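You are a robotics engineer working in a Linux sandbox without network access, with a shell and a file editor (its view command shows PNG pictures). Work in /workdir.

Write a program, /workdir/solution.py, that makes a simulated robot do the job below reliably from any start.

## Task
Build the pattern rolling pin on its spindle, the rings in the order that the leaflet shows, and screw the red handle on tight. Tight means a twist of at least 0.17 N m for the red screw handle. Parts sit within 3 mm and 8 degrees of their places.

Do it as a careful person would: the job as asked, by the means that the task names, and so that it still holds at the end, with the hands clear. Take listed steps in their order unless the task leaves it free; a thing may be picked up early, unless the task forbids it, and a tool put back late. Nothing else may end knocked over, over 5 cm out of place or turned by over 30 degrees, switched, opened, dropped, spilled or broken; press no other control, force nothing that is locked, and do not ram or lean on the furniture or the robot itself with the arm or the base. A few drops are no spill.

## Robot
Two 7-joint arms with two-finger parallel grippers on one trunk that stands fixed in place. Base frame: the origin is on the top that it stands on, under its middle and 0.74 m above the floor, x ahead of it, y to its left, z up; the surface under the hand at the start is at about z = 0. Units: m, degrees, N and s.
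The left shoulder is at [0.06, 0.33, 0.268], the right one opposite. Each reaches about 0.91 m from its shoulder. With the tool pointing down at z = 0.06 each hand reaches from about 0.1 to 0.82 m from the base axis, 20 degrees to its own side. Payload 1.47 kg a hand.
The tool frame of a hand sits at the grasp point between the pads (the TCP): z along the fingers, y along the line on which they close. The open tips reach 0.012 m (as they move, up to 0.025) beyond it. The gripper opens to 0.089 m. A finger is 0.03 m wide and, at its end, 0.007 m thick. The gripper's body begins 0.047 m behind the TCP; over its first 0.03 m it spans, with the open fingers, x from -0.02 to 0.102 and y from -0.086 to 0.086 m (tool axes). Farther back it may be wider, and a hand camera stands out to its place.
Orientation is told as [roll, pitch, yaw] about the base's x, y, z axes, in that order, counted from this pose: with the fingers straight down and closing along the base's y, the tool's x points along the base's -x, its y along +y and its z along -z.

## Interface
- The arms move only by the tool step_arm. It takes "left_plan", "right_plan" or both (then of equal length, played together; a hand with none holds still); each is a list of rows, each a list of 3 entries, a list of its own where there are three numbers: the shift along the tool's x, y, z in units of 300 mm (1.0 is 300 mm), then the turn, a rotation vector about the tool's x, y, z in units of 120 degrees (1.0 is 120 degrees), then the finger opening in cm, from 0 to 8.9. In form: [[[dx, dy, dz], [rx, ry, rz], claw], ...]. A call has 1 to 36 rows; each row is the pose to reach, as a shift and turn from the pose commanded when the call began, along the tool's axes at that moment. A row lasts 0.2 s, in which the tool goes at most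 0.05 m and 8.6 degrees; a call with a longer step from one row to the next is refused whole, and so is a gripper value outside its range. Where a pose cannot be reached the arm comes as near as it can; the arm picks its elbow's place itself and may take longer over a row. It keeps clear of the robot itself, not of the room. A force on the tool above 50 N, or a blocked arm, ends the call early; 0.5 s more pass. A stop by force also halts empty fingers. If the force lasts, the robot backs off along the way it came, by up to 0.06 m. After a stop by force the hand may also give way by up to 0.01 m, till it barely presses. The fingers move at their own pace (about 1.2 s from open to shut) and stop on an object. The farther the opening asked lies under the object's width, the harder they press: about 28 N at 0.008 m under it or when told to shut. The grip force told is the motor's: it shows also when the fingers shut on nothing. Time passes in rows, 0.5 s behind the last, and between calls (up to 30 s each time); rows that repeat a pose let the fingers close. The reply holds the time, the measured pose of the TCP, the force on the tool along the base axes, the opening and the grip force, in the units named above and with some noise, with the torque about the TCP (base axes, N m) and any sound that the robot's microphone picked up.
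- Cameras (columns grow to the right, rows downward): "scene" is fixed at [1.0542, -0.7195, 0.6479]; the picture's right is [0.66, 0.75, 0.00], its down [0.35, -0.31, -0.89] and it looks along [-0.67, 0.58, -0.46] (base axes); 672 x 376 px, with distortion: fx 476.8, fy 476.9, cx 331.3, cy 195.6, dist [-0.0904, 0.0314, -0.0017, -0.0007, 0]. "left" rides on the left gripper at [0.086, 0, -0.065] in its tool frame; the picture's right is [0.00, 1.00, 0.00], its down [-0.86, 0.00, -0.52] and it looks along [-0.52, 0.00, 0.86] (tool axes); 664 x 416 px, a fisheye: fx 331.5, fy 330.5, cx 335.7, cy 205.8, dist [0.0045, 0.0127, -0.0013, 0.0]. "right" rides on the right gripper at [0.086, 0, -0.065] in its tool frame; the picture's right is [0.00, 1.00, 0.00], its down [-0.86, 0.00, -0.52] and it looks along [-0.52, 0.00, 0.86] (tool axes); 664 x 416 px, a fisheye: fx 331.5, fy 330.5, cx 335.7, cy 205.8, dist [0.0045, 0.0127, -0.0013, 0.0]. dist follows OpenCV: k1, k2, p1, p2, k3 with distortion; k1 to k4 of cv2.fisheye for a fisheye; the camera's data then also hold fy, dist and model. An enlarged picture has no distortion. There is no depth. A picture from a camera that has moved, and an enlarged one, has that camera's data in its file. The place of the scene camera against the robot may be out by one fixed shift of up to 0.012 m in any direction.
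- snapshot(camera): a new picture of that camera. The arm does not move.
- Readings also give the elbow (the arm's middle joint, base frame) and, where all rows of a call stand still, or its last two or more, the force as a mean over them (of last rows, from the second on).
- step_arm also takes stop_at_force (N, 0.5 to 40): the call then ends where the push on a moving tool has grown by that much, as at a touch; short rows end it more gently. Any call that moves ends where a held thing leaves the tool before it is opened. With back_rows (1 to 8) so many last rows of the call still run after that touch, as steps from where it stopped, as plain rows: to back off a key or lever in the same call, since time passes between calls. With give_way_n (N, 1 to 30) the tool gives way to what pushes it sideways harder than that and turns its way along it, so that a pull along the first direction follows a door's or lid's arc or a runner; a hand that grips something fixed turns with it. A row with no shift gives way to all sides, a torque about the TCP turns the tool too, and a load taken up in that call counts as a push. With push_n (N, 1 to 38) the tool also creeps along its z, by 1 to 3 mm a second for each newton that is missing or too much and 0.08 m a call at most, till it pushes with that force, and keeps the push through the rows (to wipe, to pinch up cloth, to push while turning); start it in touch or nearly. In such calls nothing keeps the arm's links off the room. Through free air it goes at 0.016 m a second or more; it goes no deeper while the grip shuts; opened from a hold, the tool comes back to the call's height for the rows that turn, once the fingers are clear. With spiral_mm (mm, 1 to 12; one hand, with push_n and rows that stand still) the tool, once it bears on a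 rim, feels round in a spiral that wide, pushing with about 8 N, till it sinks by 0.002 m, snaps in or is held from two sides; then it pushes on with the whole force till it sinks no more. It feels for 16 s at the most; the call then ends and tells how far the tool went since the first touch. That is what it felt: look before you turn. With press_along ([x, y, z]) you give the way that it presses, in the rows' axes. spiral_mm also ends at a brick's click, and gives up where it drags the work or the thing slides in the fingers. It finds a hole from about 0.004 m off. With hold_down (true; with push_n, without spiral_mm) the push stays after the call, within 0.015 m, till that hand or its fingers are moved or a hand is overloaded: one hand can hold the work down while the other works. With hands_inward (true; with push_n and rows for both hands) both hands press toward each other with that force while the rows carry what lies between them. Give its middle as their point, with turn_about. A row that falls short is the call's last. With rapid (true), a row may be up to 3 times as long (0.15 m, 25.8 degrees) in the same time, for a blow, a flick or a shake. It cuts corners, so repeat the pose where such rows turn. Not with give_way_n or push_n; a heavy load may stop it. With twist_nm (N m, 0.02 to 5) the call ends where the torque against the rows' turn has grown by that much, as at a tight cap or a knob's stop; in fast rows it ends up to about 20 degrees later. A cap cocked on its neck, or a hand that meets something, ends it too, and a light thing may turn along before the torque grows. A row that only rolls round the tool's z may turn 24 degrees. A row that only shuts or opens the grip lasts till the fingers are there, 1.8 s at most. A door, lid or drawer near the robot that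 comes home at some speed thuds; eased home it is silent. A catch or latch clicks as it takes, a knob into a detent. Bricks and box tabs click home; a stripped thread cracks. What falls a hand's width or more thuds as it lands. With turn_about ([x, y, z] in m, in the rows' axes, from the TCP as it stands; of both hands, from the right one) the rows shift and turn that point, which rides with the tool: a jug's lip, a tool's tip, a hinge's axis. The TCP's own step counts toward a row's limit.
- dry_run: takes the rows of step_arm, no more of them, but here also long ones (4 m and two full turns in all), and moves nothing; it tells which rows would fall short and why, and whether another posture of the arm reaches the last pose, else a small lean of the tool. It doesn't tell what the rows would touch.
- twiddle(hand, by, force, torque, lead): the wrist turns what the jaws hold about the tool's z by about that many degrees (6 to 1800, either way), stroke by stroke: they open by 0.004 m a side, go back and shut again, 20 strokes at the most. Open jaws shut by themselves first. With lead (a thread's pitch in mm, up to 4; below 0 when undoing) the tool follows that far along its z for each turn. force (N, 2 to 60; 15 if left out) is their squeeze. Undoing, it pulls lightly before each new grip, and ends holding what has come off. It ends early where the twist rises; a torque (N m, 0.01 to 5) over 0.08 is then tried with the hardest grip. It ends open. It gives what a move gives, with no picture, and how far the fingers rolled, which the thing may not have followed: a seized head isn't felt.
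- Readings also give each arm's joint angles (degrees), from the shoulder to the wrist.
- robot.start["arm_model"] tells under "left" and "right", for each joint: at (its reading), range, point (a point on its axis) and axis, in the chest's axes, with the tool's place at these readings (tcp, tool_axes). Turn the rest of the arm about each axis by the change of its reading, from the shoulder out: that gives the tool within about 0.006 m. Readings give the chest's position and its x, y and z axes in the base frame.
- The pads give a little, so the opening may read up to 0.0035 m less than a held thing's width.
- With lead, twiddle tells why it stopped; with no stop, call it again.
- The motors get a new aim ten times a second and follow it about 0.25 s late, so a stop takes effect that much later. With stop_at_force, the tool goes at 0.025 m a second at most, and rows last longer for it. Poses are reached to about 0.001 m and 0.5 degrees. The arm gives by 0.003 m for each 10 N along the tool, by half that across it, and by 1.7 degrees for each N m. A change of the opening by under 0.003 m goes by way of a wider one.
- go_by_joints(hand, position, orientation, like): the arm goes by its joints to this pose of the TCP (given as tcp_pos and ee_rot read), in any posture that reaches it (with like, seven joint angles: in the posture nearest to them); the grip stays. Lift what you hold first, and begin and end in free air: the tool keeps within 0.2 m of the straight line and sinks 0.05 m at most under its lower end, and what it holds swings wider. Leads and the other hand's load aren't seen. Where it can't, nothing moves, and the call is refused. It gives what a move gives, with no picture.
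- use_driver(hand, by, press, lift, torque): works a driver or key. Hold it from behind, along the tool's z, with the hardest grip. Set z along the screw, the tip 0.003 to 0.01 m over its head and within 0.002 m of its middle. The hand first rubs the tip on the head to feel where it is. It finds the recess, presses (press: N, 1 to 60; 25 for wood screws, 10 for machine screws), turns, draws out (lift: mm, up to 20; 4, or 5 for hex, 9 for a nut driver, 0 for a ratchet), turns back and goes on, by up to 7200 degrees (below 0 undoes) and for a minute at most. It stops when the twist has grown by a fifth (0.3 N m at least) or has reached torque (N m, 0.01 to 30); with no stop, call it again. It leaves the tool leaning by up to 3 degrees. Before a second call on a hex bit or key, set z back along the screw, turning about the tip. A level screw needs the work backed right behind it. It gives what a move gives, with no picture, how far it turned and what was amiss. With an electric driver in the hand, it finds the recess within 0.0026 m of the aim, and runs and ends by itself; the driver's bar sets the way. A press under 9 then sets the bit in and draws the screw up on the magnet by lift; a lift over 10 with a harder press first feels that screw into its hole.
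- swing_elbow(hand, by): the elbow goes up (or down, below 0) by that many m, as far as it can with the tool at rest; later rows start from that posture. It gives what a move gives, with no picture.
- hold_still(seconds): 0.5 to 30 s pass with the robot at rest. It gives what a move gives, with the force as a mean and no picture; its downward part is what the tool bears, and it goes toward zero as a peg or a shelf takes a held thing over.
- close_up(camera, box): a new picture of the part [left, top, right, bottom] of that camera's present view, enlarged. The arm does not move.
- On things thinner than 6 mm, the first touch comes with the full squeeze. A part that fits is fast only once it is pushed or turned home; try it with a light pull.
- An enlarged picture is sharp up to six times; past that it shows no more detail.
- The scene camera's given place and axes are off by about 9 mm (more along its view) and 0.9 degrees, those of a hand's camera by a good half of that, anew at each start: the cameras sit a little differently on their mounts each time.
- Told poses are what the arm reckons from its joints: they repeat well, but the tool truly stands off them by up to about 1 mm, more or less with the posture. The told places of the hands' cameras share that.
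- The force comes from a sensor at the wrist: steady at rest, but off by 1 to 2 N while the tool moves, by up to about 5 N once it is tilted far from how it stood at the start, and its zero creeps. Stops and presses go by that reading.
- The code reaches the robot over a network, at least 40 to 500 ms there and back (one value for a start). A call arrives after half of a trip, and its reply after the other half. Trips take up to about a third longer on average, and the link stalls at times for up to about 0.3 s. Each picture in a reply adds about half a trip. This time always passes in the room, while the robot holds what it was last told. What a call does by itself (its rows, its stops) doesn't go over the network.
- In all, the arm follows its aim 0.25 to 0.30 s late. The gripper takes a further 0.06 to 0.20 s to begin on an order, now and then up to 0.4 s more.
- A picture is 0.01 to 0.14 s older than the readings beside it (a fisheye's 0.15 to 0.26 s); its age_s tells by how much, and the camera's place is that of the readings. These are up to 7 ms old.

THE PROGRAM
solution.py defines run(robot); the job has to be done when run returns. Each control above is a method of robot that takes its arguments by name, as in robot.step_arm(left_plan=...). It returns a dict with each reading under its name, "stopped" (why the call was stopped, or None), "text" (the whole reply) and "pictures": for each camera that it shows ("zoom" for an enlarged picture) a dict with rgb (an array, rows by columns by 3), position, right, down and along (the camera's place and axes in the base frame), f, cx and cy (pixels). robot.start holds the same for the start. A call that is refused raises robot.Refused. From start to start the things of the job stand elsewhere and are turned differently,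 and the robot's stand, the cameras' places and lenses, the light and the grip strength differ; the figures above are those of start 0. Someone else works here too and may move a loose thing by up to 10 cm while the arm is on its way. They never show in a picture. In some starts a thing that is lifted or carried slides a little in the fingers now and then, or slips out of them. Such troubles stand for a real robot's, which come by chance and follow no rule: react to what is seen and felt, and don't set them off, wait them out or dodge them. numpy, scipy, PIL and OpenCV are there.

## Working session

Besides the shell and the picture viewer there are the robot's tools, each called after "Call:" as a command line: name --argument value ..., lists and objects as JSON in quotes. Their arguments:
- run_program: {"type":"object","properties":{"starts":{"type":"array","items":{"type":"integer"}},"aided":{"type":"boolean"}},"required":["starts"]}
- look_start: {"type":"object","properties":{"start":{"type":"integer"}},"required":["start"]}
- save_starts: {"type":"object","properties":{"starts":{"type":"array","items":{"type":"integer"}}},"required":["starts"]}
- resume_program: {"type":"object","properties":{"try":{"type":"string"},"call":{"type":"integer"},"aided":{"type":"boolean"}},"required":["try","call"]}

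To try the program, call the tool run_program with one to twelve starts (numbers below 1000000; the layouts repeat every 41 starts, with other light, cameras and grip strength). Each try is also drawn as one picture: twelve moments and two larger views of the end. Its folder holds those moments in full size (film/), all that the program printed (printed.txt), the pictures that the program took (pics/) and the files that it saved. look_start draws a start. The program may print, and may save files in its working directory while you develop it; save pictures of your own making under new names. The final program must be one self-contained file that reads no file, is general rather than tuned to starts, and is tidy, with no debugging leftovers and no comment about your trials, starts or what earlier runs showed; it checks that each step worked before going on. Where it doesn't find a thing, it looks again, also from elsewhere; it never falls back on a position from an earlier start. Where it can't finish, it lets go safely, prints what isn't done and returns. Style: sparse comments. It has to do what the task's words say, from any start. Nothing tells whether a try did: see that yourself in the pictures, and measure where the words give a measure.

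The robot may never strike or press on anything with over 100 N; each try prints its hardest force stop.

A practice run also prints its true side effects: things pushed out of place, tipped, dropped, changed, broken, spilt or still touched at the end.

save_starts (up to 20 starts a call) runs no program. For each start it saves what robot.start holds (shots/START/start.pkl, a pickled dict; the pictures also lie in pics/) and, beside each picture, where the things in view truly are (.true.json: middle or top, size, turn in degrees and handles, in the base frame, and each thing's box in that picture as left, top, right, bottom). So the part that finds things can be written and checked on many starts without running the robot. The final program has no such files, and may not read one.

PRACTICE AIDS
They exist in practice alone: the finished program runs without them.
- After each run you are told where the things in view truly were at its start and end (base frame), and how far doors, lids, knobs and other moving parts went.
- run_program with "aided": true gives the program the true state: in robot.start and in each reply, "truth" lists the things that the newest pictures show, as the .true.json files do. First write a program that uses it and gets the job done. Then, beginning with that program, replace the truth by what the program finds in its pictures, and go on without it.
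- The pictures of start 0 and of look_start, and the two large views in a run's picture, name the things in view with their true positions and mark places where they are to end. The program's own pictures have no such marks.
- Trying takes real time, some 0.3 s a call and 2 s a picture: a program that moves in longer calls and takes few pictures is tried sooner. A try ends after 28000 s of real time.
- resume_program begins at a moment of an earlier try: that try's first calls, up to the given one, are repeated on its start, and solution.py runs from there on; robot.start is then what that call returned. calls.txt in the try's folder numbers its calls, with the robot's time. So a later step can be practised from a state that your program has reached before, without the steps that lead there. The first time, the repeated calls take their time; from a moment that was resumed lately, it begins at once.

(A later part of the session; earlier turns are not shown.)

```bash
cd /workdir; cat src/a_head.py src/b_body.py src/c_arm.py
```

```text
"""Builds the pattern rolling pin: reads the leaflet, threads the parts on the spindle, screws the handle on."""
from collections import Counter
from contextlib import suppress
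from functools import cached_property

import cv2
import numpy as np
from scipy import ndimage, optimize
from scipy.spatial.transform import Rotation

UP = np.array([0.0, 0.0, 1.0])
TOOL_DOWN = np.diag([-1.0, 1.0, -1.0])

RINGS = ("green", "yellow", "red", "blue", "brown")
KIT = Counter(RINGS + ("spacer",) * 4 + ("disc", "handle"))
SIZES = {"spacer": (0.018, 0.010), "disc": (0.024, 0.010), "handle": (0.012, 0.055)}  # radius, height
SIZES.update({ring: (0.0275, 0.018) for ring in RINGS})
HOLE, CORE_RADIUS = 0.0128, 0.0214
PLATE, BLOCK = (0.06, 0.045, 0.0115), (0.0327, 0.0327, 0.053)  # half length, half width, top
FOOT_Z, SHOULDER_Z, TIP_Z = 0.0765, 0.2165, 0.233
THREAD_PITCH, TIGHT = 0.00125, 0.3
SHEET_WIDTH, SHEET_LENGTH, SHEET_LEAN, SHEET_DEPTH = 0.42, 0.297, np.radians(62.6), 0.193
TABLE_COLOUR = np.array([112, 149, 140], np.float32)

PALM, PAD_HALF_WIDTH, WIDE, HOVER = 0.047, 0.016, 0.089, 0.06
TOPPLING = np.radians(55)  # a ring that is let go at this slant falls flat


class Trouble(Exception):
    """A step did not work; it may be tried again."""


class Refusal(Trouble):
    """The robot would not carry out a call."""


class Stuck(Exception):
    """The job cannot be finished."""


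# ---------------------------------------------------------------- geometry

def first(items):
    return items[0]


def turn(axis, angle):
    angle = np.asarray(angle, float)
    i, j = {"x": (1, 2), "y": (2, 0), "z": (0, 1)}[axis]
    R = np.zeros(angle.shape + (3, 3))
    R[..., 3 - i - j, 3 - i - j] = 1
    R[..., i, i] = R[..., j, j] = np.cos(angle)
    R[..., j, i], R[..., i, j] = np.sin(angle), -np.sin(angle)
    return R


def tool_axes(yaw, tilt=0.0):
    """The fingers point down; a tilt above zero raises the camera's side."""
    return turn("z", yaw) @ TOOL_DOWN @ turn("y", tilt)


def norm(v):
    return np.linalg.norm(v, axis=-1)


def distances(A, B):
    square = (A * A).sum(-1)[..., None] + (B * B).sum(-1)[..., None, :] - 2 * A @ np.swapaxes(B, -1, -2)
    return np.sqrt(np.maximum(square, 0))


def unit(v):
    return v / (norm(v)[..., None] + 1e-12)


def wrap(angle, period=2 * np.pi):
    return (angle + period / 2) % period - period / 2


def at(xy, z):
    return np.array([xy[0], xy[1], z], float)


def heading(angle):
    return np.stack([np.cos(angle), np.sin(angle), np.zeros_like(angle)], -1)


def steps(first, last, step):
    """Angles in degrees from first to last, as radians."""
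    return np.radians(np.arange(first, last + step / 2, step))


def grid(*axes):
    return np.stack(np.meshgrid(*axes, indexing="ij"), -1)


def spread(reach, step):
    return np.arange(-round(reach / step), round(reach / step) + 1) * step


def outside(*gaps):
    """Signed distance from a solid, given the gaps along its perpendicular directions."""
    return np.sqrt(sum(np.maximum(g, 0) ** 2 for g in gaps)) + np.minimum(np.max(gaps, axis=0), 0)


def from_post(P, xy, radius, top):
    return outside(np.hypot(P[..., 0] - xy[0], P[..., 1] - xy[1]) - radius, P[..., 2] - top)


def from_box(P, middle, axes, half):
    return outside(*np.moveaxis(np.abs((P - middle) @ axes) - half, -1, 0))


def from_rod(P, a, b, radius):
    a, way = np.array(a), np.subtract(b, a)
    along = np.clip((P - a) @ way / (way @ way), 0, 1)
    return norm(P - a - along[..., None] * way) - radius


# ---------------------------------------------------------------- the robot's body and the room

def beads(radius, *corners):
    points = [corners[0]]
    for a, b in zip(corners, corners[1:]):
        points += list(np.linspace(a, b, int(np.ceil(norm(np.subtract(b, a)) / 0.04)) + 1)[1:])
    return np.array([(*p, radius) for p in points])


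LINK_BALLS = [
    np.r_[beads(0.062, (0, 0, -0.235)), beads(0.050, (0, 0, -0.19), (0, 0, 0), (0, 0.03, 0))],
    beads(0.048, (0, 0.075, 0), (0, 0.075, 0.11), (0, 0, 0.13), (0, 0, 0.19)),
    beads(0.048, (0, 0, 0.22), (0.0525, 0, 0.293), (0.0525, -0.03, 0.293)),
    beads(0.046, (0, -0.075, 0), (-0.0775, -0.075, 0.07), (-0.0775, 0, 0.08), (-0.0775, 0, 0.2)),
    beads(0.038, (0, 0, -0.14), (0, -0.055, -0.06), (0, -0.055, 0)),
    beads(0.042, (0, 0, 0), (-0.076, 0, 0), (-0.076, 0, 0.097)),
]


def finger_reach(width):
    """How far the fingertips stand beyond the TCP; the linkage pushes them out as it shuts."""
    return np.sqrt(0.0547 ** 2 - (width / 2 - 0.0095) ** 2) - 0.030


def hand_balls(width):
    tip, y = finger_reach(width), width / 2
    balls = [(0.092, 0, -0.077, 0.022), (0.06, 0, -0.105, 0.012), (0, 0, -0.074, 0.028)]
    for s in (-1, 1):
        balls += [(x, s * (y + 0.004), tip - 0.004, 0.004) for x in (-0.012, 0, 0.012)]
        balls += [(x, s * (y + 0.007), tip - z, 0.009) for x in (-0.007, 0.007) for z in (0.016, 0.03)]
        balls += [(0, s * (y + 0.016), tip - 0.048, 0.018), (0, s * (y + 0.028), tip - 0.068, 0.016),
                  (0, s * 0.025, -0.074, 0.029), (0, s * 0.018, -0.11, 0.037), (0, s * 0.048, -0.155, 0.013),
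                  (-0.051, s * 0.012, -0.083, 0.019), (-0.051, s * 0.012, -0.108, 0.019)]
    return np.array(balls)


class Kinematics:
    def __init__(self, model, chest):
        self.limits = np.radians(model["range"])
        points, axes = np.array(model["point"] + [model["tcp"]]), unit(np.array(model["axis"]))
        for i in range(6, -1, -1):
            back = Rotation.from_rotvec(-axes[i] * np.radians(model["at"][i])).as_matrix()
            points[i + 1:] = (points[i + 1:] - points[i]) @ back.T + points[i]
            axes[i + 1:] = axes[i + 1:] @ back.T
        self.sign = np.sign(axes.sum(1))
        self.shoulder = points[0] + chest
        self.upper, self.fore, self.wrist, self.tool = np.diff(points[[0, 3, 4, 6, 7]], axis=0) * [1, 0, 1]

    def frames(self, q):
        q, R, axes = q * self.sign, np.eye(3), []
        for i, axis in enumerate("zyzyzyz"):
            R = R @ turn(axis, q[..., i])
            axes.append(R)
        elbow = self.shoulder + axes[2] @ self.upper
        wrist = elbow + axes[3] @ self.fore
        tcp = wrist + axes[5] @ self.wrist + axes[6] @ self.tool
        axes[6] = axes[6] * [-1, -1, 1]
        return [self.shoulder] * 3 + [elbow, wrist, wrist, tcp], axes

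    def pose(self, q):
        origins, axes = self.frames(q)
        return origins[6], axes[6]

    def balls(self, q, hand):
        """Middles, radii and link numbers of the balls that cover the arm."""
        groups = [g * [1, self.sign[0], 1, 1] for g in LINK_BALLS] + [hand]
        middles = [o[..., None, :] + g[:, :3] @ np.swapaxes(R, -1, -2) for g, o, R in zip(groups, *self.frames(q))]
        links = np.repeat(np.arange(7), [len(g) for g in groups])
        return np.concatenate(middles, -2), np.concatenate(groups)[:, 3], links

    def solve(self, p, R, q7=steps(-165, 165, 3)):
        """All postures that reach a pose, for the given angles of the last joint."""
        R7, q7 = R * [-1, -1, 1], np.asarray(q7) * self.sign[6]
        R6 = R7 @ turn("z", -q7)
        span = p - R7 @ self.tool - R6 @ self.wrist - self.shoulder
        a, b = norm(self.upper), norm(self.fore)
        found = []
        with np.errstate(invalid="ignore"):
            q4 = np.arccos((norm(span) ** 2 - a * a - b * b) / (2 * a * b))
            q4 += np.arctan2(*self.upper[::2]) - np.arctan2(*self.fore[::2])
            span4, span6 = self.upper @ turn("y", q4) + self.fore, np.einsum("nji,nj->ni", R6, span)
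            roll = np.arcsin(-span6[:, 1] / span4[:, 0])
            for q5 in (roll, np.pi - roll):
                q6 = np.arctan2(span4[:, 0] * np.cos(q5), span4[:, 2]) - np.arctan2(span6[:, 0], span6[:, 2])
                R3 = R6 @ turn("y", -q6) @ turn("z", -q5) @ turn("y", -q4)
                for s in (1, -1):
                    q1, q3 = np.arctan2(s * R3[:, 1, 2], s * R3[:, 0, 2]), np.arctan2(s * R3[:, 2, 1], -s * R3[:, 2, 0])
                    found.append(np.c_[q1, s * np.arccos(np.clip(R3[:, 2, 2], -1, 1)), q3, q4, q5, q6, q7])
        q = wrap(np.concatenate(found) * self.sign)
        return q[self.slack(q) > np.radians(6)]

    def slack(self, q):
        return np.minimum(q - self.limits[:, 0], self.limits[:, 1] - q).min(-1)

    def follow(self, q, p, R):
        """The posture for a nearby pose that changes q least, or None."""
        found = self.solve(p, R, q[6] + np.r_[steps(-60, 60, 1), steps(-1, 1, 0.05)])
        if not len(found):
            return None
        best = found[norm(found - q).argmin()]
        return best if np.abs(best - q).max() < 1.0 else None


class Part:
    """A loose part; its z axis points away from the face that goes down on the spindle."""

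    def __init__(self, kind, xy, yaw=0.0, pitch=0.0, floor=0.0):
        self.kind, self.xy, self.yaw, self.pitch, self.floor = kind, np.array(xy[:2], float), yaw, pitch, floor
        self.radius, self.height = SIZES[kind]

    @property
    def lying(self):
        return abs(np.sin(self.pitch)) > 0.5

    @property
    def on_edge(self):
        return self.lying and self.kind != "handle"

    @property
    def span(self):
        """Its width between the pads."""
        return self.height if self.on_edge else 2 * self.radius

    @property
    def middle(self):
        return at(self.xy, self.floor + (self.radius if self.lying else self.height / 2))

    @property
    def axes(self):
        return turn("z", self.yaw) @ turn("y", self.pitch)

    def distance(self, P):
        if self.kind == "handle" or self.on_edge:
            return from_box(P, self.middle, self.axes, (self.radius, self.radius, self.height / 2))
        return from_post(P, self.xy, self.radius, self.floor + self.height)


class Spindle:
    def __init__(self, xy, yaw):
        self.xy, self.yaw, self.level = np.array(xy[:2], float), yaw, FOOT_Z

    def distance(self, P):
        foot, axes = at(self.xy, 0), turn("z", self.yaw)
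        handle = self.level > TIP_Z
        return np.min([from_post(P, self.xy, 0.017 if handle else 0.009, max(TIP_Z, self.level)),
                       from_post(P, self.xy, 0.028, min(self.level, SHOULDER_Z)),
                       from_box(P, foot, axes, BLOCK), from_box(P, foot, axes, PLATE)], axis=0)


class Room:
    def __init__(self):
        self.spindle = self.leaflet = self.wall = None
        self.parts = []

    def from_leaflet(self, P):
        x, y, z = np.moveaxis((P - at(self.leaflet, 0)) @ turn("z", self.leaflet[2]), -1, 0)
        face, top = z * np.cos(SHEET_LEAN) - y * np.sin(SHEET_LEAN), SHEET_LENGTH * np.sin(SHEET_LEAN)
        return outside(np.abs(x) - SHEET_WIDTH / 2, np.max([face, z - top, y - SHEET_DEPTH], axis=0))

    @staticmethod
    def from_mast(P):
        return np.min([from_post(P, (0, 0), 0.051, 0.07), from_box(P, (-0.015, 0, 0.085), np.eye(3), (0.088, 0.027, 0.012)),
                       from_rod(P, (0, 0, 0.1), (-0.1, 0, 0.9), 0.03),
                       from_box(P, (-0.08, 0, 1.0), np.eye(3), (0.14, 0.12, 0.16))], axis=0)

    def gap(self, P, radii=0.0, skip=()):
        """Free room round balls at P, beyond a margin that suits each obstacle."""
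        gaps = [self.from_mast(P) - 0.007]
        if self.spindle and self.spindle not in skip:
            gaps.append(self.spindle.distance(P) - 0.003)
        if self.leaflet is not None:
            gaps += [self.from_leaflet(P) - 0.012, self.wall[1] - P @ self.wall[0] - 0.012]
        gap = np.min(gaps, axis=0)
        low = P[..., 2] < 0.15
        for part in self.parts:
            if part not in skip:
                gap[low] = np.minimum(gap[low], part.distance(P[low]) - 0.002)
        return gap - radii

    def hides(self, eye, P):
        """Whether the mast, the leaflet or the spindle stands between the eye and points near the table."""
        ray = P[..., None, :] + (eye - P)[..., None, :] * np.linspace(0.03, 0.9, 30)[:, None]
        hidden = self.from_mast(ray) < 0
        if self.leaflet is not None:
            hidden |= self.from_leaflet(ray) < -0.005
        if self.spindle:
            hidden |= self.spindle.distance(ray) < 0
        return hidden.any(-1)

    def floor(self, xy):
        return PLATE[2] if self.spindle and self.spindle.distance(at(xy, 0)) < 0 else 0.0


# ---------------------------------------------------------------- moving an arm

class Arm:
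    def __init__(self, robot, name, room):
        self.robot, self.name, self.room = robot, name, room
        self.kin = Kinematics(robot.start["arm_model"][name], robot.start["chest position"])
        self.other = self.hold = None
        self.opening, self.parked, self.shunned = WIDE, False, []
        self.read(robot.start)
        self.aim_p, self.aim_R = self.p, self.R

    def read(self, reply):
        def value(key):
            return np.array(reply[f"{self.name}_{key}"], float)

        self.p, self.q, self.width = value("tcp_pos"), np.radians(value("joint angles")), float(value("grip_width"))
        self.R = Rotation.from_euler("xyz", value("ee_rot"), degrees=True).as_matrix() @ TOOL_DOWN
        self.torque = value("torque")

    @property
    def yaw(self):
        return np.arctan2(-self.R[0, 1], self.R[1, 1])

    def call(self, control, **arguments):
        try:
            reply = getattr(self.robot, control)(**arguments)
        except self.robot.Refused as refusal:
            raise Refusal(f"the {self.name} arm refuses: {refusal}") from None
        self.read(reply)
        self.aim_p, self.aim_R, self.parked = self.p, self.R, False
        if self.hold and "left the tool" in (reply["stopped"] or ""):
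            self.hold = None
            raise Trouble("it slipped out of the fingers")
        return reply

    def body(self, width=None):
        balls = hand_balls(self.width if width is None else width)
        return np.r_[balls, self.hold.balls()] if self.hold else balls

    def clearance(self, Q, width=None, skip=()):
        """The least free room of each posture; below zero it is too tight."""
        P, radii, link = self.kin.balls(np.atleast_2d(Q), self.body(width))
        moving = link > 0
        gap = self.room.gap(P[:, moving], (radii + 0.008 * (link < 6))[moving], skip).min(1)
        floor = np.where(radii > 0.0125, 0.005, -0.03) if self.room.spindle else TIP_Z * (link > 2)
        gap = np.minimum(gap, (P[..., 2] - radii - floor)[:, moving].min(1))

        def between(A, ra, B, rb):
            return (distances(A, B) - ra[:, None] - rb).min((1, 2))

        for near, far, margin in ((link == 0, link > 3, 0.022), (link == 0, link == 5, 0.036), (link == 1, link > 3, 0.012),
                                  ((link == 2) | (link == 3), link == 6, 0.0)):
            gap = np.minimum(gap, between(P[:, far], radii[far], P[:, near], radii[near]) - margin)
        theirs, their_radii, their_link = self.other.kin.balls(self.other.q, self.other.body())
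        there = their_link == 0 if self.other in skip else their_link >= 0
        return np.minimum(gap, 2 * (between(P[:, moving], radii[moving], theirs[there], their_radii[there]) - 0.025))

    def failed_near(self, Q):
        return sum((norm(Q - q) < 0.3 for q in self.shunned), np.zeros(Q.shape[:-1]))

    def awkwardness(self, Q):
        """Prefers a high elbow, joints away from their ends, a wrist bent the usual way and little travel."""
        elbow = self.kin.frames(Q)[0][3]
        return (8 * (0.57 - elbow[..., 2]) + 3 * np.maximum(0.4 - self.kin.slack(Q), 0)
                + 3 * np.clip(0.35 - Q[..., 5], 0, 0.6) + 0.15 * norm(Q - self.q)
                + 0.15 * np.abs(Q[..., 2]) + 0.25 * np.abs(Q[..., 4]) + 3 * self.failed_near(Q))

    def posture(self, poses, width=None, skip=(), touch=()):
        """The best (cost, posture) at the first pose from which the others are reached in straight lines, or None."""
        Q = self.kin.solve(*poses[0])
        if not len(Q):
            return None
        cost = self.awkwardness(Q)
        order = cost.argsort()[:60]
        gap = self.clearance(Q[order], width, skip)
        Q, cost, gap = Q[order][gap > 0], cost[order][gap > 0], gap[gap > 0]
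        found = []
        for i in (cost + 30 * np.maximum(0.03 - gap, 0)).argsort()[:6]:
            track = [Q[i]]
            for pose in poses[1:]:
                track.append(None if track[-1] is None else self.kin.follow(track[-1], *pose))
            if track[-1] is not None:
                least = min(gap[i], self.clearance(np.array(track), width, (*skip, *touch)).min())
                if least > 0:
                    found.append((self.awkwardness(np.array(track)).max() + 30 * max(0.03 - least, 0), Q[i]))
        return min(found, key=first, default=None)

    def choose(self, options, enough=8, **limits):
        """The best (cost, posture, label) among options (penalty, poses, label), or None."""
        found = []
        for penalty, poses, label in sorted(options, key=first):
            posture = self.posture(poses, **limits)
            if posture:
                found.append((penalty + posture[0], posture[1], label))
            if len(found) >= enough:
                break
        return min(found, key=first, default=None)

    def route(self, goal):
        """Postures that lead to the goal along straight lines in joint space."""
        def lifted(q):
            p, R = self.kin.pose(q)
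            found = [q]
            while found[-1] is not None and p[2] < 0.36:
                p = p + 0.05 * UP
                found.append(self.kin.follow(found[-1], p, R))
            return [q for q in found if q is not None]

        def free(a, b):
            key = a.tobytes(), b.tobytes(), margin
            if key not in known:
                Q = np.linspace(a, b, int(norm(b - a) / 0.03) + 2)
                from_ends = norm(Q[:, None] - ends)
                wanted = np.minimum((room_at_ends + 0.04 * from_ends).min(1), margin)
                tcp = self.kin.pose(Q)[0]
                lowest = np.min([p[2] + 0.5 * norm((tcp - p)[:, :2]) for p in self.kin.pose(ends)[0]], 0)
                known[key] = ((tcp[:, 2] > np.minimum(lowest, 0.16) - 0.02).all()
                              and not self.failed_near(Q[from_ends.min(1) > 0.35]).any()
                              and all((self.clearance(Q[::n]) > wanted[::n]).all() for n in (6, 1)))
            return known[key]

        def guesses(count):
            ups, downs = lifted(self.q), lifted(goal)
            ways = [[self.q, a, b, goal] for a in ups for b in downs]
            for _ in range(count):
                a, b = ups[rng.integers(len(ups))], downs[rng.integers(len(downs))]
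                ways.append([self.q, a, scattered(a, b, 0.35), b, goal])
            return sorted(ways, key=lambda way: norm(np.diff(way, axis=0)).sum() + 0.1 * len({id(q) for q in way}))

        def scattered(a, b, scatter):
            q = a + (b - a) * rng.uniform(0, 1, 7) + rng.normal(0, scatter, 7) * [1, 1, 1, 1, 0.5, 0.7, 1]
            return np.clip(q, *(self.kin.limits + [0.15, -0.15]).T)

        def grown(count):
            """Two trees of short steps grow from the ends until they see each other."""
            trees = [[[self.q]], [[goal]]]
            for i in range(count):
                tree, aim = trees[i % 2], scattered(*ends, 0.2 + i / count)
                branch = min(tree, key=lambda b: norm(b[-1] - aim))
                q = branch[-1] + unit(aim - branch[-1]) * min(norm(aim - branch[-1]), rng.uniform(0.1, 0.7))
                if free(branch[-1], q):
                    tree.append(branch + [q])
                    out, back = [tree[-1], min(trees[1 - i % 2], key=lambda b: norm(b[-1] - q))][::1 - 2 * (i % 2)]
                    yield out + back[::-1]

        ends, known, rng = np.array([self.q, goal]), {}, np.random.default_rng(len(self.shunned))
        room_at_ends = np.minimum(self.clearance(ends), 0.01) - 0.003
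        for margin, make, count in ((0.02, guesses, 0), (0.02, guesses, 60), (0.008, guesses, 60), (0.008, grown, 1200)):
            for way in make(count):
                if all(a is b or free(a, b) for a, b in zip(way, way[1:])):
                    corners = [self.q]
                    while corners[-1] is not goal:
                        corners.append(next(q for q in way[::-1] if free(corners[-1], q)))
                    return corners[1:]
        self.shunned.append(goal)
        raise Trouble(f"there is no free way for the {self.name} arm")

    def travel(self, goal):
        """Goes to a posture in short legs; where a leg is refused, it seeks another way."""
        for _ in range(3):
            corners = [self.q, *self.route(goal)]
            try:
                for a, b in zip(corners, corners[1:]):
                    count = int(np.abs((b - a) * [1, 1, 1, 1, 1, 0.7, 0.25]).max() / 0.7) + 1
                    for q in np.linspace(a, b, count + 1)[1:]:
                        self.go(q)
                return self.move(*self.kin.pose(goal))
            except Refusal:
                self.shunned.append(q)
        raise Trouble(f"the {self.name} arm cannot get there")

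    def go(self, q, halvings=2):
        p, R = self.kin.pose(q)
        angles = Rotation.from_matrix(R @ TOOL_DOWN).as_euler("xyz", degrees=True)
        try:
            reply = self.call("go_by_joints", hand=self.name, position=p.tolist(), orientation=angles.tolist(),
                              like=np.degrees(q).tolist())
        except Refusal:
            if not halvings:
                raise
            self.go((self.q + q) / 2, halvings - 1)
            return self.go(q, halvings - 1)
        if reply["stopped"]:
            self.shunned.append(q)
            raise Trouble(reply["stopped"])
        self.aim_p, self.aim_R = p, R

    def move(self, p=None, R=None, opening=None, pace=0.03, rest=0, **stops):
        """A straight move of the tool; tells whether it got there without one of the stops asked for."""
        p0, R0 = self.aim_p, self.aim_R
        p, R = p0 if p is None else p, R0 if R is None else R
        self.opening = self.opening if opening is None else float(np.clip(opening, 0, WIDE))
        shift, spin = (p - p0) @ R0, Rotation.from_matrix(R0.T @ R).as_rotvec(degrees=True)
        count = int(min(max(norm(shift) / pace, norm(spin) / (pace * 260)) + 1, 36 - rest))
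        shares = np.minimum(np.arange(1, count + rest + 1) / count, 1)
        rows = [[(shift * s / 0.3).tolist(), (spin * s / 120).tolist(), round(self.opening * 100, 3)] for s in shares]
        stopped = self.call("step_arm", **{f"{self.name}_plan": rows}, **stops)["stopped"]
        if stopped and "row's line" in stopped and norm(spin) < 0.1:
            self.aim_p, self.aim_R = p0 + unit(p - p0) * (unit(p - p0) @ (self.p - p0)), R0
        elif not stopped and norm(self.p - p) < 0.004:
            self.aim_p, self.aim_R = p, R
        elif not (stopped and stops):
            self.shunned.append(self.q)
            raise Trouble(stopped or f"the {self.name} arm falls short")
        return not stopped
```

```bash
cd /workdir; cat src/e_view.py src/f_scene.py
```

```text
# ---------------------------------------------------------------- pictures

def blur(image, sigma):
    return cv2.GaussianBlur(image.astype(np.float32), (0, 0), sigma)


def disc(radius):
    return cv2.getStructuringElement(cv2.MORPH_ELLIPSE, (2 * radius + 1,) * 2)


def is_table(colours):
    r, g, b = np.moveaxis(colours, -1, 0)
    return (g - r > 0.11 * g + 2) & (b > r) & (b < 1.25 * g) & (g > 35)


class View:
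    """A picture with its camera; the fix is the camera's shift and turn on its mount, in its own axes."""

    def __init__(self, picture, fix=np.zeros(6)):
        self.picture = picture
        axes = np.array([picture["right"], picture["down"], picture["along"]], float).T
        self.eye = np.array(picture["position"]) + axes @ fix[:3]
        self.axes = axes @ Rotation.from_rotvec(fix[3:]).as_matrix()
        self.size = np.array(picture["rgb"].shape[1::-1])

    @cached_property
    def rgb(self):
        """The picture with its colours scaled so that the table looks as usual."""
        rgb = self.picture["rgb"].astype(np.float32)
        table = rgb[::3, ::3][is_table(blur(rgb, 1.5)[::3, ::3])]
        return rgb * (TABLE_COLOUR / np.median(table, 0)) if len(table) > 1000 else rgb

    def project(self, P):
        """Pixels of points; far outside of the picture for those behind the camera or beyond its lens."""
        lens = self.picture
        x, y, z = np.moveaxis((P - self.eye) @ self.axes, -1, 0)
        r = np.hypot(x, y) + 1e-12
        angle = np.arctan2(r, z)
        if lens.get("model") == "fisheye":
            scale = angle * np.polyval([*lens["dist"][::-1], 1], angle ** 2) / r
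            x, y, limit = x * scale, y * scale, 1.05
        else:
            x, y, limit = x / np.maximum(z, 1e-6), y / np.maximum(z, 1e-6), 1.35
            if "dist" in lens:
                k1, k2, p1, p2, k3 = lens["dist"]
                r2, limit = x * x + y * y, 0.9
                gain = np.polyval([k3, k2, k1, 1], r2)
                x, y = x * gain + 2 * p1 * x * y + p2 * (r2 + 2 * x * x), y * gain + 2 * p2 * x * y + p1 * (r2 + 2 * y * y)
        pixels = np.stack([lens["f"] * x + lens["cx"], lens.get("fy", lens["f"]) * y + lens["cy"]], -1)
        return np.where((angle < limit)[..., None], pixels, -1e4)

    def shows(self, P, border=0):
        pixels = self.project(P)
        return ((pixels >= border) & (pixels <= self.size - 1 - border)).all(-1)

    def sample(self, P, image=None):
        """The image's values at points in the room; zero where the picture does not show them."""
        image = self.rgb if image is None else image
        pixels = self.project(P).astype(np.float32).reshape(-1, 2)
        rows = np.pad(pixels, ((0, -len(pixels) % 1024), (0, 0))).reshape(-1, 1024, 2)
        values = cv2.remap(image, rows, None, cv2.INTER_LINEAR).reshape(-1, *image.shape[2:])
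        return values[:len(pixels)].reshape(P.shape[:-1] + image.shape[2:])

    def onto(self, P, z):
        """Where the lines of sight through P meet the height z."""
        return self.eye + (P - self.eye) * ((z - self.eye[2]) / (P[..., 2] - self.eye[2]))[..., None]


def best_pose(score, middle, reach, step, rounds=4):
    """The pose that scores best: a search on a grid, then on ever finer ones."""
    middle, reach, step = (np.array(v, float) for v in (middle, reach, step))
    for _ in range(rounds):
        poses = middle + grid(*map(spread, reach, step)).reshape(-1, len(middle))
        scores = np.concatenate([score(poses[i:i + 2000]) for i in range(0, len(poses), 2000)])
        middle, reach, step = poses[scores.argmax()], np.where(reach > 0, step, 0), step / 3
    return middle, scores.max()


def placed(points, poses):
    """Points of a thing in the room, for each of its poses (x, y, yaw)."""
    poses = np.asarray(poses)
    return points @ np.swapaxes(turn("z", poses[..., 2]), -1, -2) + (poses * [1, 1, 0])[..., None, :]


def circle(radius, count=32):
    """Points of an outline and their outward directions."""
    normals = heading(np.arange(count) * 2 * np.pi / count)
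    return np.array([radius * normals, normals])


def oblong(half_x, half_y, share=0.75, count=8):
    normals = np.repeat(heading(steps(0, 270, 90)), count, 0)
    along = np.tile(np.linspace(-share, share, count), 4)[:, None] * np.cross(UP, normals)
    return np.array([(normals + along) * [half_x, half_y, 0], normals])


def handle_outline(normals):
    """The points of the handle's rounded square that face in the given directions."""
    return (SIZES["handle"][0] - 0.005) * np.sign(normals) + 0.005 * normals


class Edges:
    """Tells how well the outlines of things fall on a picture's edges, as probed across a gap."""

    def __init__(self, view, about, gap):
        pixel = norm(about - view.eye) / view.picture["f"]
        self.view, self.gap = view, max(gap, pixel)
        self.image = blur(np.log(view.rgb + 25), 0.7 * self.gap / pixel)

    def contrast(self, points, normals):
        inner, outer = (self.view.sample(points + s * self.gap * normals, self.image) for s in (-1, 1))
        return (np.tanh(norm(inner - outer) / 0.6) * (inner[..., 0] > 3) * (outer[..., 0] > 3)).mean(-1)

    def prism(self, outline, height, middles, axes, silhouette=False):
        """The contrast along an outline on top of a prism, or along its foot where a side faces the camera."""
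        points, normals = (v @ np.swapaxes(axes, -1, -2) for v in outline)
        points = points + middles[..., None, :]
        facing = silhouette & (((self.view.eye - points) * normals).sum(-1) > 0)
        return self.contrast(points + axes[..., None, :, 2] * height * (0.5 - facing[..., None]), normals)

    def flanks(self, middles, axes):
        """The contrast along the two long sides of the handle's silhouette."""
        radius, height = SIZES["handle"]
        sight = ((self.view.eye - middles)[..., None, :] @ axes) * [1, 1, 0]
        normals = unit(radius * unit(sight) + np.repeat([[1], [-1]], 9, 0) * np.cross(UP, sight))
        points = handle_outline(normals) + np.tile(np.linspace(-0.45, 0.45, 9), 2)[:, None] * height * UP
        return self.contrast(points @ np.swapaxes(axes, -1, -2) + middles[..., None, :], normals @ np.swapaxes(axes, -1, -2))

    def hole(self, kind, *pose):
        return self.prism(oblong(HOLE / 2, HOLE / 2), SIZES[kind][1], *pose)

    def rim(self, kind, *pose):
        radius, height = SIZES[kind]
        if kind == "handle":
            ends = (self.prism(oblong(radius, radius, 0.55), height, *pose, silhouette) for silhouette in (False, True))
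            return (sum(ends) + self.flanks(*pose)) / 3
        return self.prism(circle(CORE_RADIUS if kind in RINGS else radius), height, *pose, kind not in RINGS)

    def part(self, kind, *pose):
        return self.rim(kind, *pose) if kind == "handle" else (self.hole(kind, *pose) + self.rim(kind, *pose)) / 2


def upright(poses, z):
    """Middles and axes for poses (x, y, yaw) at a height."""
    return poses * [1, 1, 0] + z * UP, turn("z", poses[..., 2])


def shade(colour, light):
    """Two figures for the hue and one for the brightness against a light patch nearby."""
    r, g, b = np.moveaxis(np.log(colour + 1), -1, 0)
    return np.stack([r - g, b - g, g - np.log(light + 1)], -1)


def enlarge(robot, camera, view, points):
    """An enlarged picture of the part of a camera's view that holds the points."""
    pixels = np.clip(view.project(points), 0, view.size)
    half = np.maximum(np.ptp(pixels, axis=0) / 2, 30)
    middle = np.clip((pixels.min(0) + pixels.max(0)) / 2, half, view.size - half)
    return robot.close_up(camera=camera, box=np.r_[middle - half, middle + half].tolist())["pictures"]["zoom"]


# ---------------------------------------------------------------- the leaflet, the wall and the spindle

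def on_sheet(uv):
    """Leaflet points from their places to the right of its middle and up from its lower edge."""
    u, v = np.moveaxis(np.asarray(uv, float), -1, 0)
    return np.stack([u, v * np.cos(SHEET_LEAN), v * np.sin(SHEET_LEAN)], -1)


def find_leaflet(views, near=None):
    """Seeks a sheet of printed paper that stands on the table; gives its pose and a score."""
    layers = []
    for view in views:
        rgb = blur(view.rgb, 0.8)
        grey = rgb.mean(-1)
        bare = cv2.morphologyEx(rgb, cv2.MORPH_CLOSE, disc(4))
        paper = (np.ptp(bare / [1.05, 1, 0.93], axis=-1) < 0.16 * bare[..., 1]) & (bare[..., 1] > 140)
        ink = paper & (grey < 0.88 * bare.mean(-1))
        printed = paper * np.minimum(blur(ink, 12) / 0.04, 1)
        layers.append(blur(printed - is_table(rgb), 1.5))

    half = SHEET_WIDTH / 2

    def scorer(edge):
        across, up = np.linspace(edge - half, half - edge, 7), np.linspace(edge, SHEET_LENGTH - edge, 4)
        inner = on_sheet(grid(across, up).reshape(-1, 2))
        outer = np.r_[np.c_[across, np.full(7, -edge), np.zeros(7)], on_sheet(grid([-half - edge, half + edge], up).reshape(-1, 2))]
        points, weights = np.r_[inner, outer], np.r_[np.full(len(inner), 1 / len(inner)), np.full(len(outer), -1 / len(outer))]
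        return lambda poses: sum(view.sample(placed(points, poses), layer) @ weights for view, layer in zip(views, layers))

    if near is None:
        near = best_pose(scorer(0.03), (0.5, 0, 0), (0.5, 0.8, np.pi), (0.04, 0.04, 0.2), 1)[0]
    near = best_pose(scorer(0.015), near, (0.06, 0.06, 0.25), (0.012, 0.012, 0.05), 2)[0]
    return best_pose(scorer(0.005), near, (0.016, 0.016, 0.06), (0.004, 0.004, 0.015), 3)


PRINTED = {"green": (-0.17, -0.45, -1.12), "yellow": (0.3, -0.75, -0.88), "red": (0.68, -0.13, -1.48), "blue": (-0.14, 0.2, -1.33),
           "brown": (0.26, -0.17, -1.45), "disc": (0.22, -0.32, -0.68), "spacer": (0.02, -0.05, -0.32)}


def step_places():
    """Where the panels after the first draw the side of the part that they add."""
    panels = np.arange(1, sum(KIT.values()))
    return np.c_[0.0818 * (panels % 5 - 2), 0.229 - 0.088 * (panels // 5)]


def read_leaflet(view, leaflet):
    """The parts in the order of the leaflet's steps, or None if the picture leaves a doubt."""
    def colours(places, poses, image=None):
        values = view.sample(placed(on_sheet(places).reshape(-1, 3), poses), image)
        return values.reshape(*np.shape(poses)[:-1], *places.shape[:-1], -1)

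    band = step_places()[:, None] + grid(spread(0.012, 0.002), spread(0.002, 0.002)).reshape(-1, 2)
    pose = find_leaflet([view], leaflet)[0]
    dark = blur(view.rgb[..., 2], 1.5)
    pose = best_pose(lambda poses: -colours(band, poses, dark).mean((1, 2, 3)), pose, (0.018, 0.018, 0.06), (0.003, 0.003, 0.015), 2)[0]
    paper = np.median(colours(step_places()[:, None] + grid([-0.029, 0.029], spread(0.008, 0.004)).reshape(-1, 2), pose), 1)
    if paper.min() < 100:
        return None
    shades = shade(np.median(colours(band, pose), 1) / paper * 255, 255)
    kinds = list(PRINTED)
    misfit = norm((shades[:, None] - np.array(list(PRINTED.values()))) * [1, 1, 0.6])
    order = [kinds[i] for i in misfit.argmin(1)] + ["handle"]
    return order if Counter(order) == KIT and misfit.min(1).max() < 0.4 else None


GROUND = grid(np.arange(-0.2, 1.1, 0.01), np.arange(-0.9, 0.9, 0.01), [0.0])[:, :, 0]


def find_table(views):
    """The cells of the ground grid where the pictures show bare table."""
    seen = np.any([is_table(view.sample(GROUND)) & (norm(GROUND - view.eye) < 3 * view.eye[2]) for view in views], axis=0)
    labels, _ = ndimage.label(ndimage.binary_opening(seen, np.ones((3, 3))))
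    return (labels > 0) & (np.bincount(labels.ravel())[labels] > 100)


def find_wall(table, leaflet):
    """The wall rises from the table's edge behind the leaflet; all four edges tell how the table is turned."""
    normals = heading(leaflet[2] + steps(65, 115, 0.5) + steps(0, 270, 90)[:, None])
    rim = GROUND[table & ~ndimage.binary_erosion(table, iterations=4)]
    reach = normals @ rim.T
    edge = np.partition(reach, -5)[..., -5]
    best = np.exp(-np.abs(edge[..., None] - reach) / 0.015).sum((0, 2)).argmax()
    return normals[0, best], edge[0, best] + 0.003


def find_spindle(view):
    """Seeks a wooden plate with bare table all round it; gives its pose, or None."""
    r, g, b = np.moveaxis(blur(view.rgb, 1), -1, 0)
    wood = (r > 1.02 * g) & (g > 1.18 * b) & (r > 90)
    layer = blur(1.0 * wood - is_table(view.rgb), 1)
    inner = np.r_[oblong(0.052, 0.037, 1, 4)[0], circle(0.02, 6)[0]] + PLATE[2] * UP
    outer = oblong(0.07, 0.055, 1, 4)[0]

    def score(poses):
        return view.sample(placed(inner, poses), layer).mean(-1) - view.sample(placed(outer, poses), layer).mean(-1)

    cells = GROUND[ndimage.uniform_filter(view.sample(GROUND, wood.astype(np.float32)), 7) > 0.7]
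    cells = cells[norm(cells - view.eye) < 1.8 * view.eye[2]]
    if not len(cells):
        return None
    poses = (cells[:, None] + steps(0, 165, 15)[:, None] * UP).reshape(-1, 3)
    pose, fit = best_pose(score, poses[score(poses).argmax()], (0.01, 0.01, 0.2), (0.003, 0.003, 0.05), 2)
    return measure_spindle(view, pose) if fit > 1.3 else None


def measure_spindle(view, pose):
    def scorer(edges):
        return lambda poses: (edges.prism(oblong(*PLATE[:2], 0.9, 16), PLATE[2], *upright(poses, PLATE[2] / 2), True)
                              + 0.3 * edges.prism(oblong(*BLOCK[:2]), 0, *upright(poses, BLOCK[2])))

    rough, fine = (Edges(view, at(pose, 0), gap) for gap in (0.003, 0.0007))
    pose = best_pose(scorer(rough), pose, (0.014, 0.014, 0.12), (0.002, 0.002, 0.04), 2)[0]
    pose, score = best_pose(scorer(fine), pose, (0.002, 0.002, 0.03), (0.0007, 0.0007, 0.01), 3)
    return pose if score > 0.35 else None
```

```bash
cd /workdir; cat src/g_parts.py src/h_hand.py
```

```text
# ---------------------------------------------------------------- finding the parts

RIMS = {"green": (-0.35, -0.78, -0.22), "yellow": (0.28, -1.3, 0.04), "red": (1.08, -0.25, -0.9), "blue": (-0.42, 0.4, -0.45),
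        "brown": (0.48, -0.42, -0.75)}
BARE = [(-0.26, -0.07, -0.25), (-0.26, -0.07, -0.8), (0.2, -0.33, -0.03)]  # table, shaded table, wood


def redness(colours):
    r, g, b = np.moveaxis(colours, -1, 0)
    return np.clip(((r - np.maximum(g, b) - np.abs(g - b)) / (r + 25) - 0.15) / 0.15, 0, 1)


def greyness(colours):
    return np.clip((0.22 - norm(shade(colours, 1)[..., :2] - [0.07, -0.06])) / 0.1, 0, 1).astype(np.float32)


def likeness(kind, colours):
    """How much colours look like the side of a part of that kind."""
    if kind in ("handle", "spacer"):
        return (redness if kind == "handle" else greyness)(colours)
    hue = np.array(RIMS.get(kind, (0.24, -0.4))[:2])
    return np.clip((0.12 + 0.25 * norm(hue) - norm(shade(colours, 1)[..., :2] - hue)) / 0.1 + 0.5, 0, 1).astype(np.float32)


def peaks(score, floor, apart):
    rows, columns = np.nonzero((score > floor) & (score >= cv2.dilate(score, disc(apart))))
    order = np.argsort(-score[rows, columns])
    return rows[order], columns[order]


def spot_parts(view, solid=None):
    """Places that may hold a part: a dark hole in a bright face, or else a solid patch with the colour of that kind."""
    step, reach = 0.0015, 0.1 + view.eye[2]
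    P = grid(view.eye[0] + spread(reach, step), view.eye[1] + spread(reach, step), [0.014])[:, :, 0]
    colours = blur(view.sample(P), 1.2)
    table, red = is_table(colours), colours[..., 0]
    near = (norm(P[..., :2] - view.eye[:2]) < reach) & (cv2.blur(table.astype(np.float32), (71, 71)) > 0.2)
    if solid:
        depth = cv2.distanceTransform((likeness(solid, colours) > 0.5).astype(np.uint8), cv2.DIST_L2, 3) * step
        return P[peaks(blur(depth, 3) * near, 0.22 * min(SIZES[solid][1], 0.023), 25)]
    around = np.min([np.roll(red * ~table, np.round(heading(a)[:2] * 0.013 / step).astype(int), (0, 1)) for a in steps(0, 330, 30)], axis=0)
    return P[peaks(blur((around - red) / (around + 20), 1) * (around > 70) * (red > 5) * near, 0.08, 12)]


def kind_by_colour(view, top, radii=(0.0229, 0.0255)):
    """Which holed part has its top there, by the colours beside its hole; None if they suit none."""
    away = circle(1)[1]
    away = away[away @ unit((top - view.eye) * [1, 1, 0]) > -0.2]
    face, core, *rims = (np.median(view.sample(top + r * away), 0) for r in (0.0135, 0.0198, *radii))
    if shade(face, 1)[0] < -0.1 or face.min() < 20:
        return None
    if face[2] > 0.72 * face[0] and norm(np.log((core + 1) / face)) > 0.3:
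        return "spacer"
    for rim in rims:
        misfit = norm((shade(rim, face[1]) - np.array([*RIMS.values(), *BARE])) * [1, 1, 0.7])
        if misfit.min() > 0.65 or face[2] > 0.9 * face[0]:
            return None
        if misfit.argmin() < len(RIMS):
            return list(RIMS)[misfit.argmin()]
    return "disc"


def measure_holed(view, seen, room, kind=None):
    """The ring, spacer or disc whose hole is seen about that point, or None."""
    rough, fine = Edges(view, seen, 0.0012), Edges(view, seen, 0.0004)
    floor, fits = room.floor(view.onto(seen, PLATE[2] + 0.014)), []
    for shape in [kind] if kind else [RINGS[0], "spacer", "disc"]:
        z, top = floor + SIZES[shape][1] / 2, floor + SIZES[shape][1]
        pose, score = best_pose(lambda poses: rough.part(shape, *upright(poses, z)), view.onto(seen, top) * [1, 1, 0],
                                (0.006, 0.006, 0.7), (0.0012, 0.0012, 0.175), 2)
        found = kind or kind_by_colour(view, at(pose, top))
        if found and SIZES[found] == SIZES[shape]:
            fits.append((score, found, pose, z))
    if not fits:
        return None
    _, kind, pose, z = max(fits, key=first)
    pose = best_pose(lambda poses: fine.part(kind, *upright(poses, z)), pose, (0.0008, 0.0008, 0.12), (0.0004, 0.0004, 0.03), 3)[0]
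    sure = rough.hole(kind, *upright(pose, z)) > 0.5 and rough.rim(kind, *upright(pose, z)) > 0.25
    return Part(kind, pose, pose[2], floor=floor) if sure else None


def measure_solid(view, seen, room, kind):
    """The handle, or another part on its edge, whose silhouette covers the coloured patch about that point; or None."""
    scale = 0.0008 / (norm(seen - view.eye) / view.picture["f"])
    corner = view.project(seen) - 80 * scale
    rgb = cv2.warpAffine(blur(view.rgb, max(0.4 * scale, 0.8)), np.c_[np.eye(2) * scale, corner], (160, 160),
                         flags=cv2.INTER_LINEAR | cv2.WARP_INVERSE_MAP)
    (radius, height), handle = SIZES[kind], kind == "handle"
    alike = np.maximum(likeness(kind, rgb), likeness("disc", rgb) * (kind in RINGS))
    outline = handle_outline(circle(1, 16)[1] @ turn("z", 0.2)) if handle else circle(radius - 0.001, 20)[0]
    body = np.r_[outline + height / 2 * UP, outline - height / 2 * UP]

    def mask(points):
        hull = cv2.convexHull(np.round(16 * (view.project(points) - corner) / scale).astype(np.int32))
        return cv2.fillConvexPoly(np.zeros((160, 160), np.uint8), hull, 1, shift=4)

    def cover(poses):
        return np.array([cv2.mean(worth, m)[0] * cv2.countNonZero(m) for m in map(mask, placed(points, poses))])

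    fits, worth = [], 2 * alike - 1
    for pitch, turns in ((np.pi / 2, 1.5), (0.0, 0.6))[:1 + handle]:
        part = Part(kind, seen, pitch=pitch, floor=room.floor(seen))
        points = body @ turn("y", pitch).T + part.middle[2] * UP
        pose, score = best_pose(cover, view.onto(seen, part.middle[2]) * [1, 1, 0], (0.02, 0.02, turns), (0.004, 0.004, 0.3))
        part.xy, part.yaw, points = pose[:2], pose[2], placed(points, pose)
        whole, top = mask(points), mask(points[points[:, 2] > points[:, 2].max() - 0.002])
        lit = (cv2.mean(rgb, top)[0] + 1) / (cv2.mean(rgb, whole)[0] + 1)
        fits.append((score * np.clip(lit, 1, 1.6) ** 0.35, part, whole, points))
    _, part, whole, points = max(fits, key=first)
    around = cv2.dilate(whole, disc(6)) - cv2.dilate(whole, disc(2))
    clear = view.shows(points, 2).all() and (rgb.max(-1)[around > 0] < 50).mean() < 0.12
    clear = clear and room.gap(part.middle[None], 0, room.parts) > 0 and not room.hides(view.eye, part.middle)
    if not part.lying and norm(seen - view.eye) < 0.25 and end_is_holed(view, part, 1):
        part.pitch = np.pi
    return part if clear and cv2.mean(alike, whole)[0] > 0.75 and cv2.mean(alike, around)[0] < 0.3 else None


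def end_is_holed(view, part, side):
    """Whether the end of the handle on that side of its axis shows a hole."""
    middle = part.middle + side * part.height / 2 * part.axes[:, 2]
    centres = middle + grid(spread(0.003, 0.001), spread(0.003, 0.001), [0]).reshape(-1, 1, 3) @ part.axes.T
    inner, outer = (np.median(view.sample(centres + circle(r, 12)[0] @ part.axes.T), 1) for r in (0.002, 0.007))
    return norm(np.log((inner + 10) / (outer + 10))).max() > 0.45


def measure_held(view, kind, middle, axes, across):
    """The pose of a part that may have slid between the pads, or turned about the line across them; None if unseen."""
    ahead = unit(np.cross(across, axes[:, 2]))

    def poses(changes):
        spun = Rotation.from_rotvec(changes[:, 3:4] * across) * Rotation.from_rotvec(changes[:, 4:5] * axes[:, 2])
        return middle + changes[:, :3] @ np.array([ahead, across, axes[:, 2]]), spun.as_matrix() @ axes

    def scorer(edges):
        return lambda changes: edges.part(kind, *poses(changes)) - np.abs(changes) @ [5, 0, 5, 0.3, 0]

    def fit(freedom):
        near = np.array([0.001, 0.001, 0.001, 0.04, 0.04]) * (np.array(freedom) > 0)
        change = best_pose(scorer(rough), np.zeros(5), freedom, (0.0015, 0.0015, 0.0015, 0.1, 0.1), 3)[0]
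        for _ in range(3):
            change, score = best_pose(scorer(fine), change, near / 2, np.maximum(near, 1e-9) / 2, 2)
        return score - 0.015 * np.count_nonzero(freedom), change

    rough, fine = Edges(view, middle, 0.001), Edges(view, middle, 0.0003)
    spin = 0 if kind == "handle" else 0.2
    score, change = max((fit((0.009, 0.0015, slide, tip, spin)) for slide, tip in ((0, 0), (0.015, 0), (0.015, 0.5))), key=first)
    return tuple(v[0] for v in poses(change[None])) if score > 0.2 else None


def measure_on_spindle(view, kind, spindle, low, high):
    """The part of that kind whose lower face is on the spindle between two heights, or None."""
    radius, height = SIZES[kind]
    middle, spin = at(spindle.xy, (low + high + height) / 2), kind == "handle"
    grey = greyness(blur(view.rgb, 1.5))

    def scorer(gap):
        def score(poses):
            pose = poses[:, :3], turn("z", poses[:, 3])
            if kind != "spacer":
                return edges.rim(kind, *pose)
            face = view.sample(pose[0][:, None] + height / 2 * UP + circle(radius - 0.0015)[0], grey).mean(-1)
            return face * (edges.rim(kind, *pose) + edges.prism(circle(radius), height, *pose)) / 1.5

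        edges = Edges(view, middle, gap)
        return score

    pose = best_pose(scorer(0.001), [*middle, spindle.yaw], (0.001, 0.001, (high - low) / 2, 0.8 * spin), (0.001, 0.001, 0.0015, 0.1), 2)[0]
    pose, fit = best_pose(scorer(0.0004), pose, (0.001, 0.001, 0.002, 0.04 * spin), (0.00025, 0.00025, 0.0005, 0.02), 2)
    top = pose[:3] + height / 2 * UP
    if kind == "handle":
        suits = redness(np.median(view.sample(top + circle(0.008)[0]), 0)) > 0.5
    else:
        is_grey = np.median(view.sample(top + circle(0.0135)[0], grey)) > 0.5
        suits = is_grey if kind == "spacer" else not is_grey and kind_by_colour(view, top, [0.0229]) == kind
    return Part(kind, pose, pose[3], floor=pose[2] - height / 2) if fit > 0.42 and suits else None


class Survey:
    """Sightings of still things from many poses tell both where they are and how the hand cameras sit."""

    def __init__(self):
        self.fixes = np.zeros((2, 6))
        self.things, self.sightings = [], []

    def settled(self, camera):
        return len({tuple(s[2]) for s in self.sightings if s[0] == camera}) >= 3

    def add(self, camera, view, thing, point, doubt=1.0):
        if thing not in self.things:
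            self.things.append(thing)
        told, ray = View(view.picture), point - view.eye
        doubt *= 0.0002 + 0.0025 * (ray @ ray) / abs(ray[2])
        self.sightings.append((camera, self.things.index(thing), told.eye, told.axes, ray @ view.axes, point[2], doubt))

    def adjust(self):
        if not self.sightings:
            return
        camera, thing, eyes, axes, rays, heights, doubts = map(np.array, zip(*self.sightings))
        shares = (thing == np.arange(len(self.things))[:, None]) / doubts ** 2
        shares /= shares.sum(1, keepdims=True)

        def places(fixes):
            fix = fixes.reshape(2, 6)[camera]
            eye = eyes + np.einsum("nij,nj->ni", axes, fix[:, :3])
            ray = np.einsum("nij,nj->ni", axes, Rotation.from_rotvec(fix[:, 3:]).apply(rays))
            return (eye + ray * ((heights - eye[:, 2]) / ray[:, 2])[:, None])[:, :2]

        def misfits(fixes):
            xy = places(fixes)
            return np.r_[((xy - (shares @ xy)[thing]) / doubts[:, None]).ravel(), fixes / usual]

        usual = np.tile(np.repeat([0.005, 0.008], 3), 2)
        fixes = optimize.least_squares(misfits, self.fixes.ravel(), x_scale=usual, loss="soft_l1", f_scale=1.5).x
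        self.fixes = fixes.reshape(2, 6)
        for item, xy in zip(self.things, shares @ places(fixes)):
            item.xy = xy


# ---------------------------------------------------------------- a hand with its camera

class Hold:
    """How a part sits in a hand: its middle and axes in the tool's frame."""

    def __init__(self, kind, part_pose, tool_pose):
        (middle, axes), (p, R) = part_pose, tool_pose
        self.kind, self.middle, self.axes = kind, (middle - p) @ R, R.T @ axes

    def part_pose(self, p, R):
        return p + R @ self.middle, R @ self.axes

    def tool_pose(self, middle, axes):
        R = axes @ self.axes.T
        return middle - R @ self.middle, R

    def balls(self):
        radius, height = SIZES[self.kind]
        points = spread(0.02, 0.01)[:, None] * UP if self.kind == "handle" else circle(radius - 0.01, 8)[0]
        return np.c_[self.middle + points @ self.axes.T, np.full(len(points), 0.012)]


def grip_pose(part, yaw, tilt, shift):
    """The tool's pose with the pads round a part and their lowest corner just clear of the table."""
    R, tip = tool_axes(yaw, tilt), finger_reach(part.span)
    xy = at(part.xy, 0) + shift * heading(yaw)
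    if part.on_edge:
        return at(xy, part.middle[2]) - R @ [0, 0, tip + 0.2 * part.radius], R
    if part.kind == "handle" and not part.lying:
        return at(xy, part.floor + 0.038) - R @ [0, 0, tip - 0.016], R
    low_side = -1 if tilt >= 0 else 1
    inset = min(PAD_HALF_WIDTH, 0.22 * min(part.height, 2 * part.radius) / max(np.tan(abs(tilt)), 1e-6))
    return at(xy - low_side * inset * heading(yaw), part.floor + 0.0015) - R @ [low_side * PAD_HALF_WIDTH, 0, tip], R


def descent(p, R):
    return [(p + height * UP, R) for height in (HOVER, HOVER / 2, 0)]


class Hand(Arm):
    def __init__(self, robot, name, room, survey):
        super().__init__(robot, name, room)
        self.survey, self.camera, self.lens = survey, ("left", "right").index(name), robot.start["pictures"][name]
        self.failed_grips, view = [], View(self.lens)
        self.mount_p, self.mount_R = (view.eye - self.p) @ self.R, self.R.T @ view.axes

    def view(self, picture):
        return View(picture, self.survey.fixes[self.camera])

    def view_from(self, p, R):
        right, down, along = (R @ self.mount_R).T
        return self.view({**self.lens, "position": p + R @ self.mount_p, "right": right, "down": down, "along": along})

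    def snapshot(self):
        return self.view(self.robot.snapshot(camera=self.name)["pictures"][self.name])

    def close_up(self, points):
        return self.view(enlarge(self.robot, self.name, self.view_from(self.p, self.R), points))

    def covers(self, R, tcps, points):
        """For each place of the tool, which points its camera shows clear of the fingers."""
        view = self.view_from(np.zeros(3), R)
        share = view.project(points - tcps[:, None]) / view.size
        return ((share > 0.04) & (share < [0.96, 0.6])).all(-1)

    def room_for(self, part, grip, width):
        p, R = grip_pose(part, *grip)
        balls = hand_balls(width)
        P = p + balls[:, :3] @ R.T + np.linspace(0, HOVER, 5)[:, None, None] * UP
        return self.room.gap(P, balls[:, 3], (part,)).min()

    def blind_to(self, part, p, R):
        return self.room.hides(p + R @ self.mount_p, part.middle + circle(0.012, 4)[0] + 0.005 * UP).any()

    def plan_grip(self, part, grips, play=0.009):
        """The best (cost, posture above the part, (grip, opening)) among grips (yaw, tilt, shift), or None."""
        width, options = part.span + 2 * play, []
        failed = Counter(round(tilt, 1) for xy, tilt in self.failed_grips if norm(xy - part.xy) < 0.012)
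        for grip in grips:
            gap = self.room_for(part, grip, width)
            if gap > 0 and failed[round(grip[1], 1)] < 2:
                poses = descent(*grip_pose(part, *grip))
                penalty = abs(grip[1]) + 60 * abs(grip[2]) + 60 * max(0.012 - gap, 0) + 3 * self.blind_to(part, *poses[0])
                options.append((penalty, poses, (grip, width)))
        return self.choose(options, 36, width=width, skip=(part, self.other))

    def park(self, busy, places):
        """Tucks the arm away from the points where the other one is busy, and from the places where it works."""
        work = np.array([at(xy, z) for xy in places for z in (0.1, 0.3, 0.5)])
        work = np.r_[work, (work + self.other.kin.shoulder) / 2 + 0.2 * UP]

        def away(Q, points, first_link):
            P, _, link = self.kin.balls(np.atleast_2d(Q), self.body())
            return distances(P[:, link >= first_link][:, ::2], points).min((1, 2))

        if self.parked and away(self.q, busy, 1) > 0.15:
            return
        Q = grid(steps(-160, 160, 20), steps(-25, 15, 20), steps(-90, 90, 45), steps(70, 130, 30), [0], steps(60, 120, 30), self.q[6:])
        Q = np.r_[Q.reshape(-1, 7), [self.q] * self.parked or np.zeros((0, 7))]
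        tcp = self.kin.pose(Q)[0] - self.kin.shoulder
        Q = Q[(tcp[:, 2] > 0.12) & (norm(tcp[:, :2]) < 0.36)]
        cost = 0.2 * norm(Q - self.q) - 12 * np.minimum(away(Q, work, 3), 0.3) - 40 * np.minimum(away(Q, busy, 1), 0.18)
        Q, cost = Q[cost.argsort()[:600]], np.sort(cost)[:600]
        best = Q[(cost + 100 * np.maximum(0.025 - self.clearance(Q), 0)).argmin()]
        if norm(best - self.q) > 0.2:
            self.travel(best)
        self.parked = True
```

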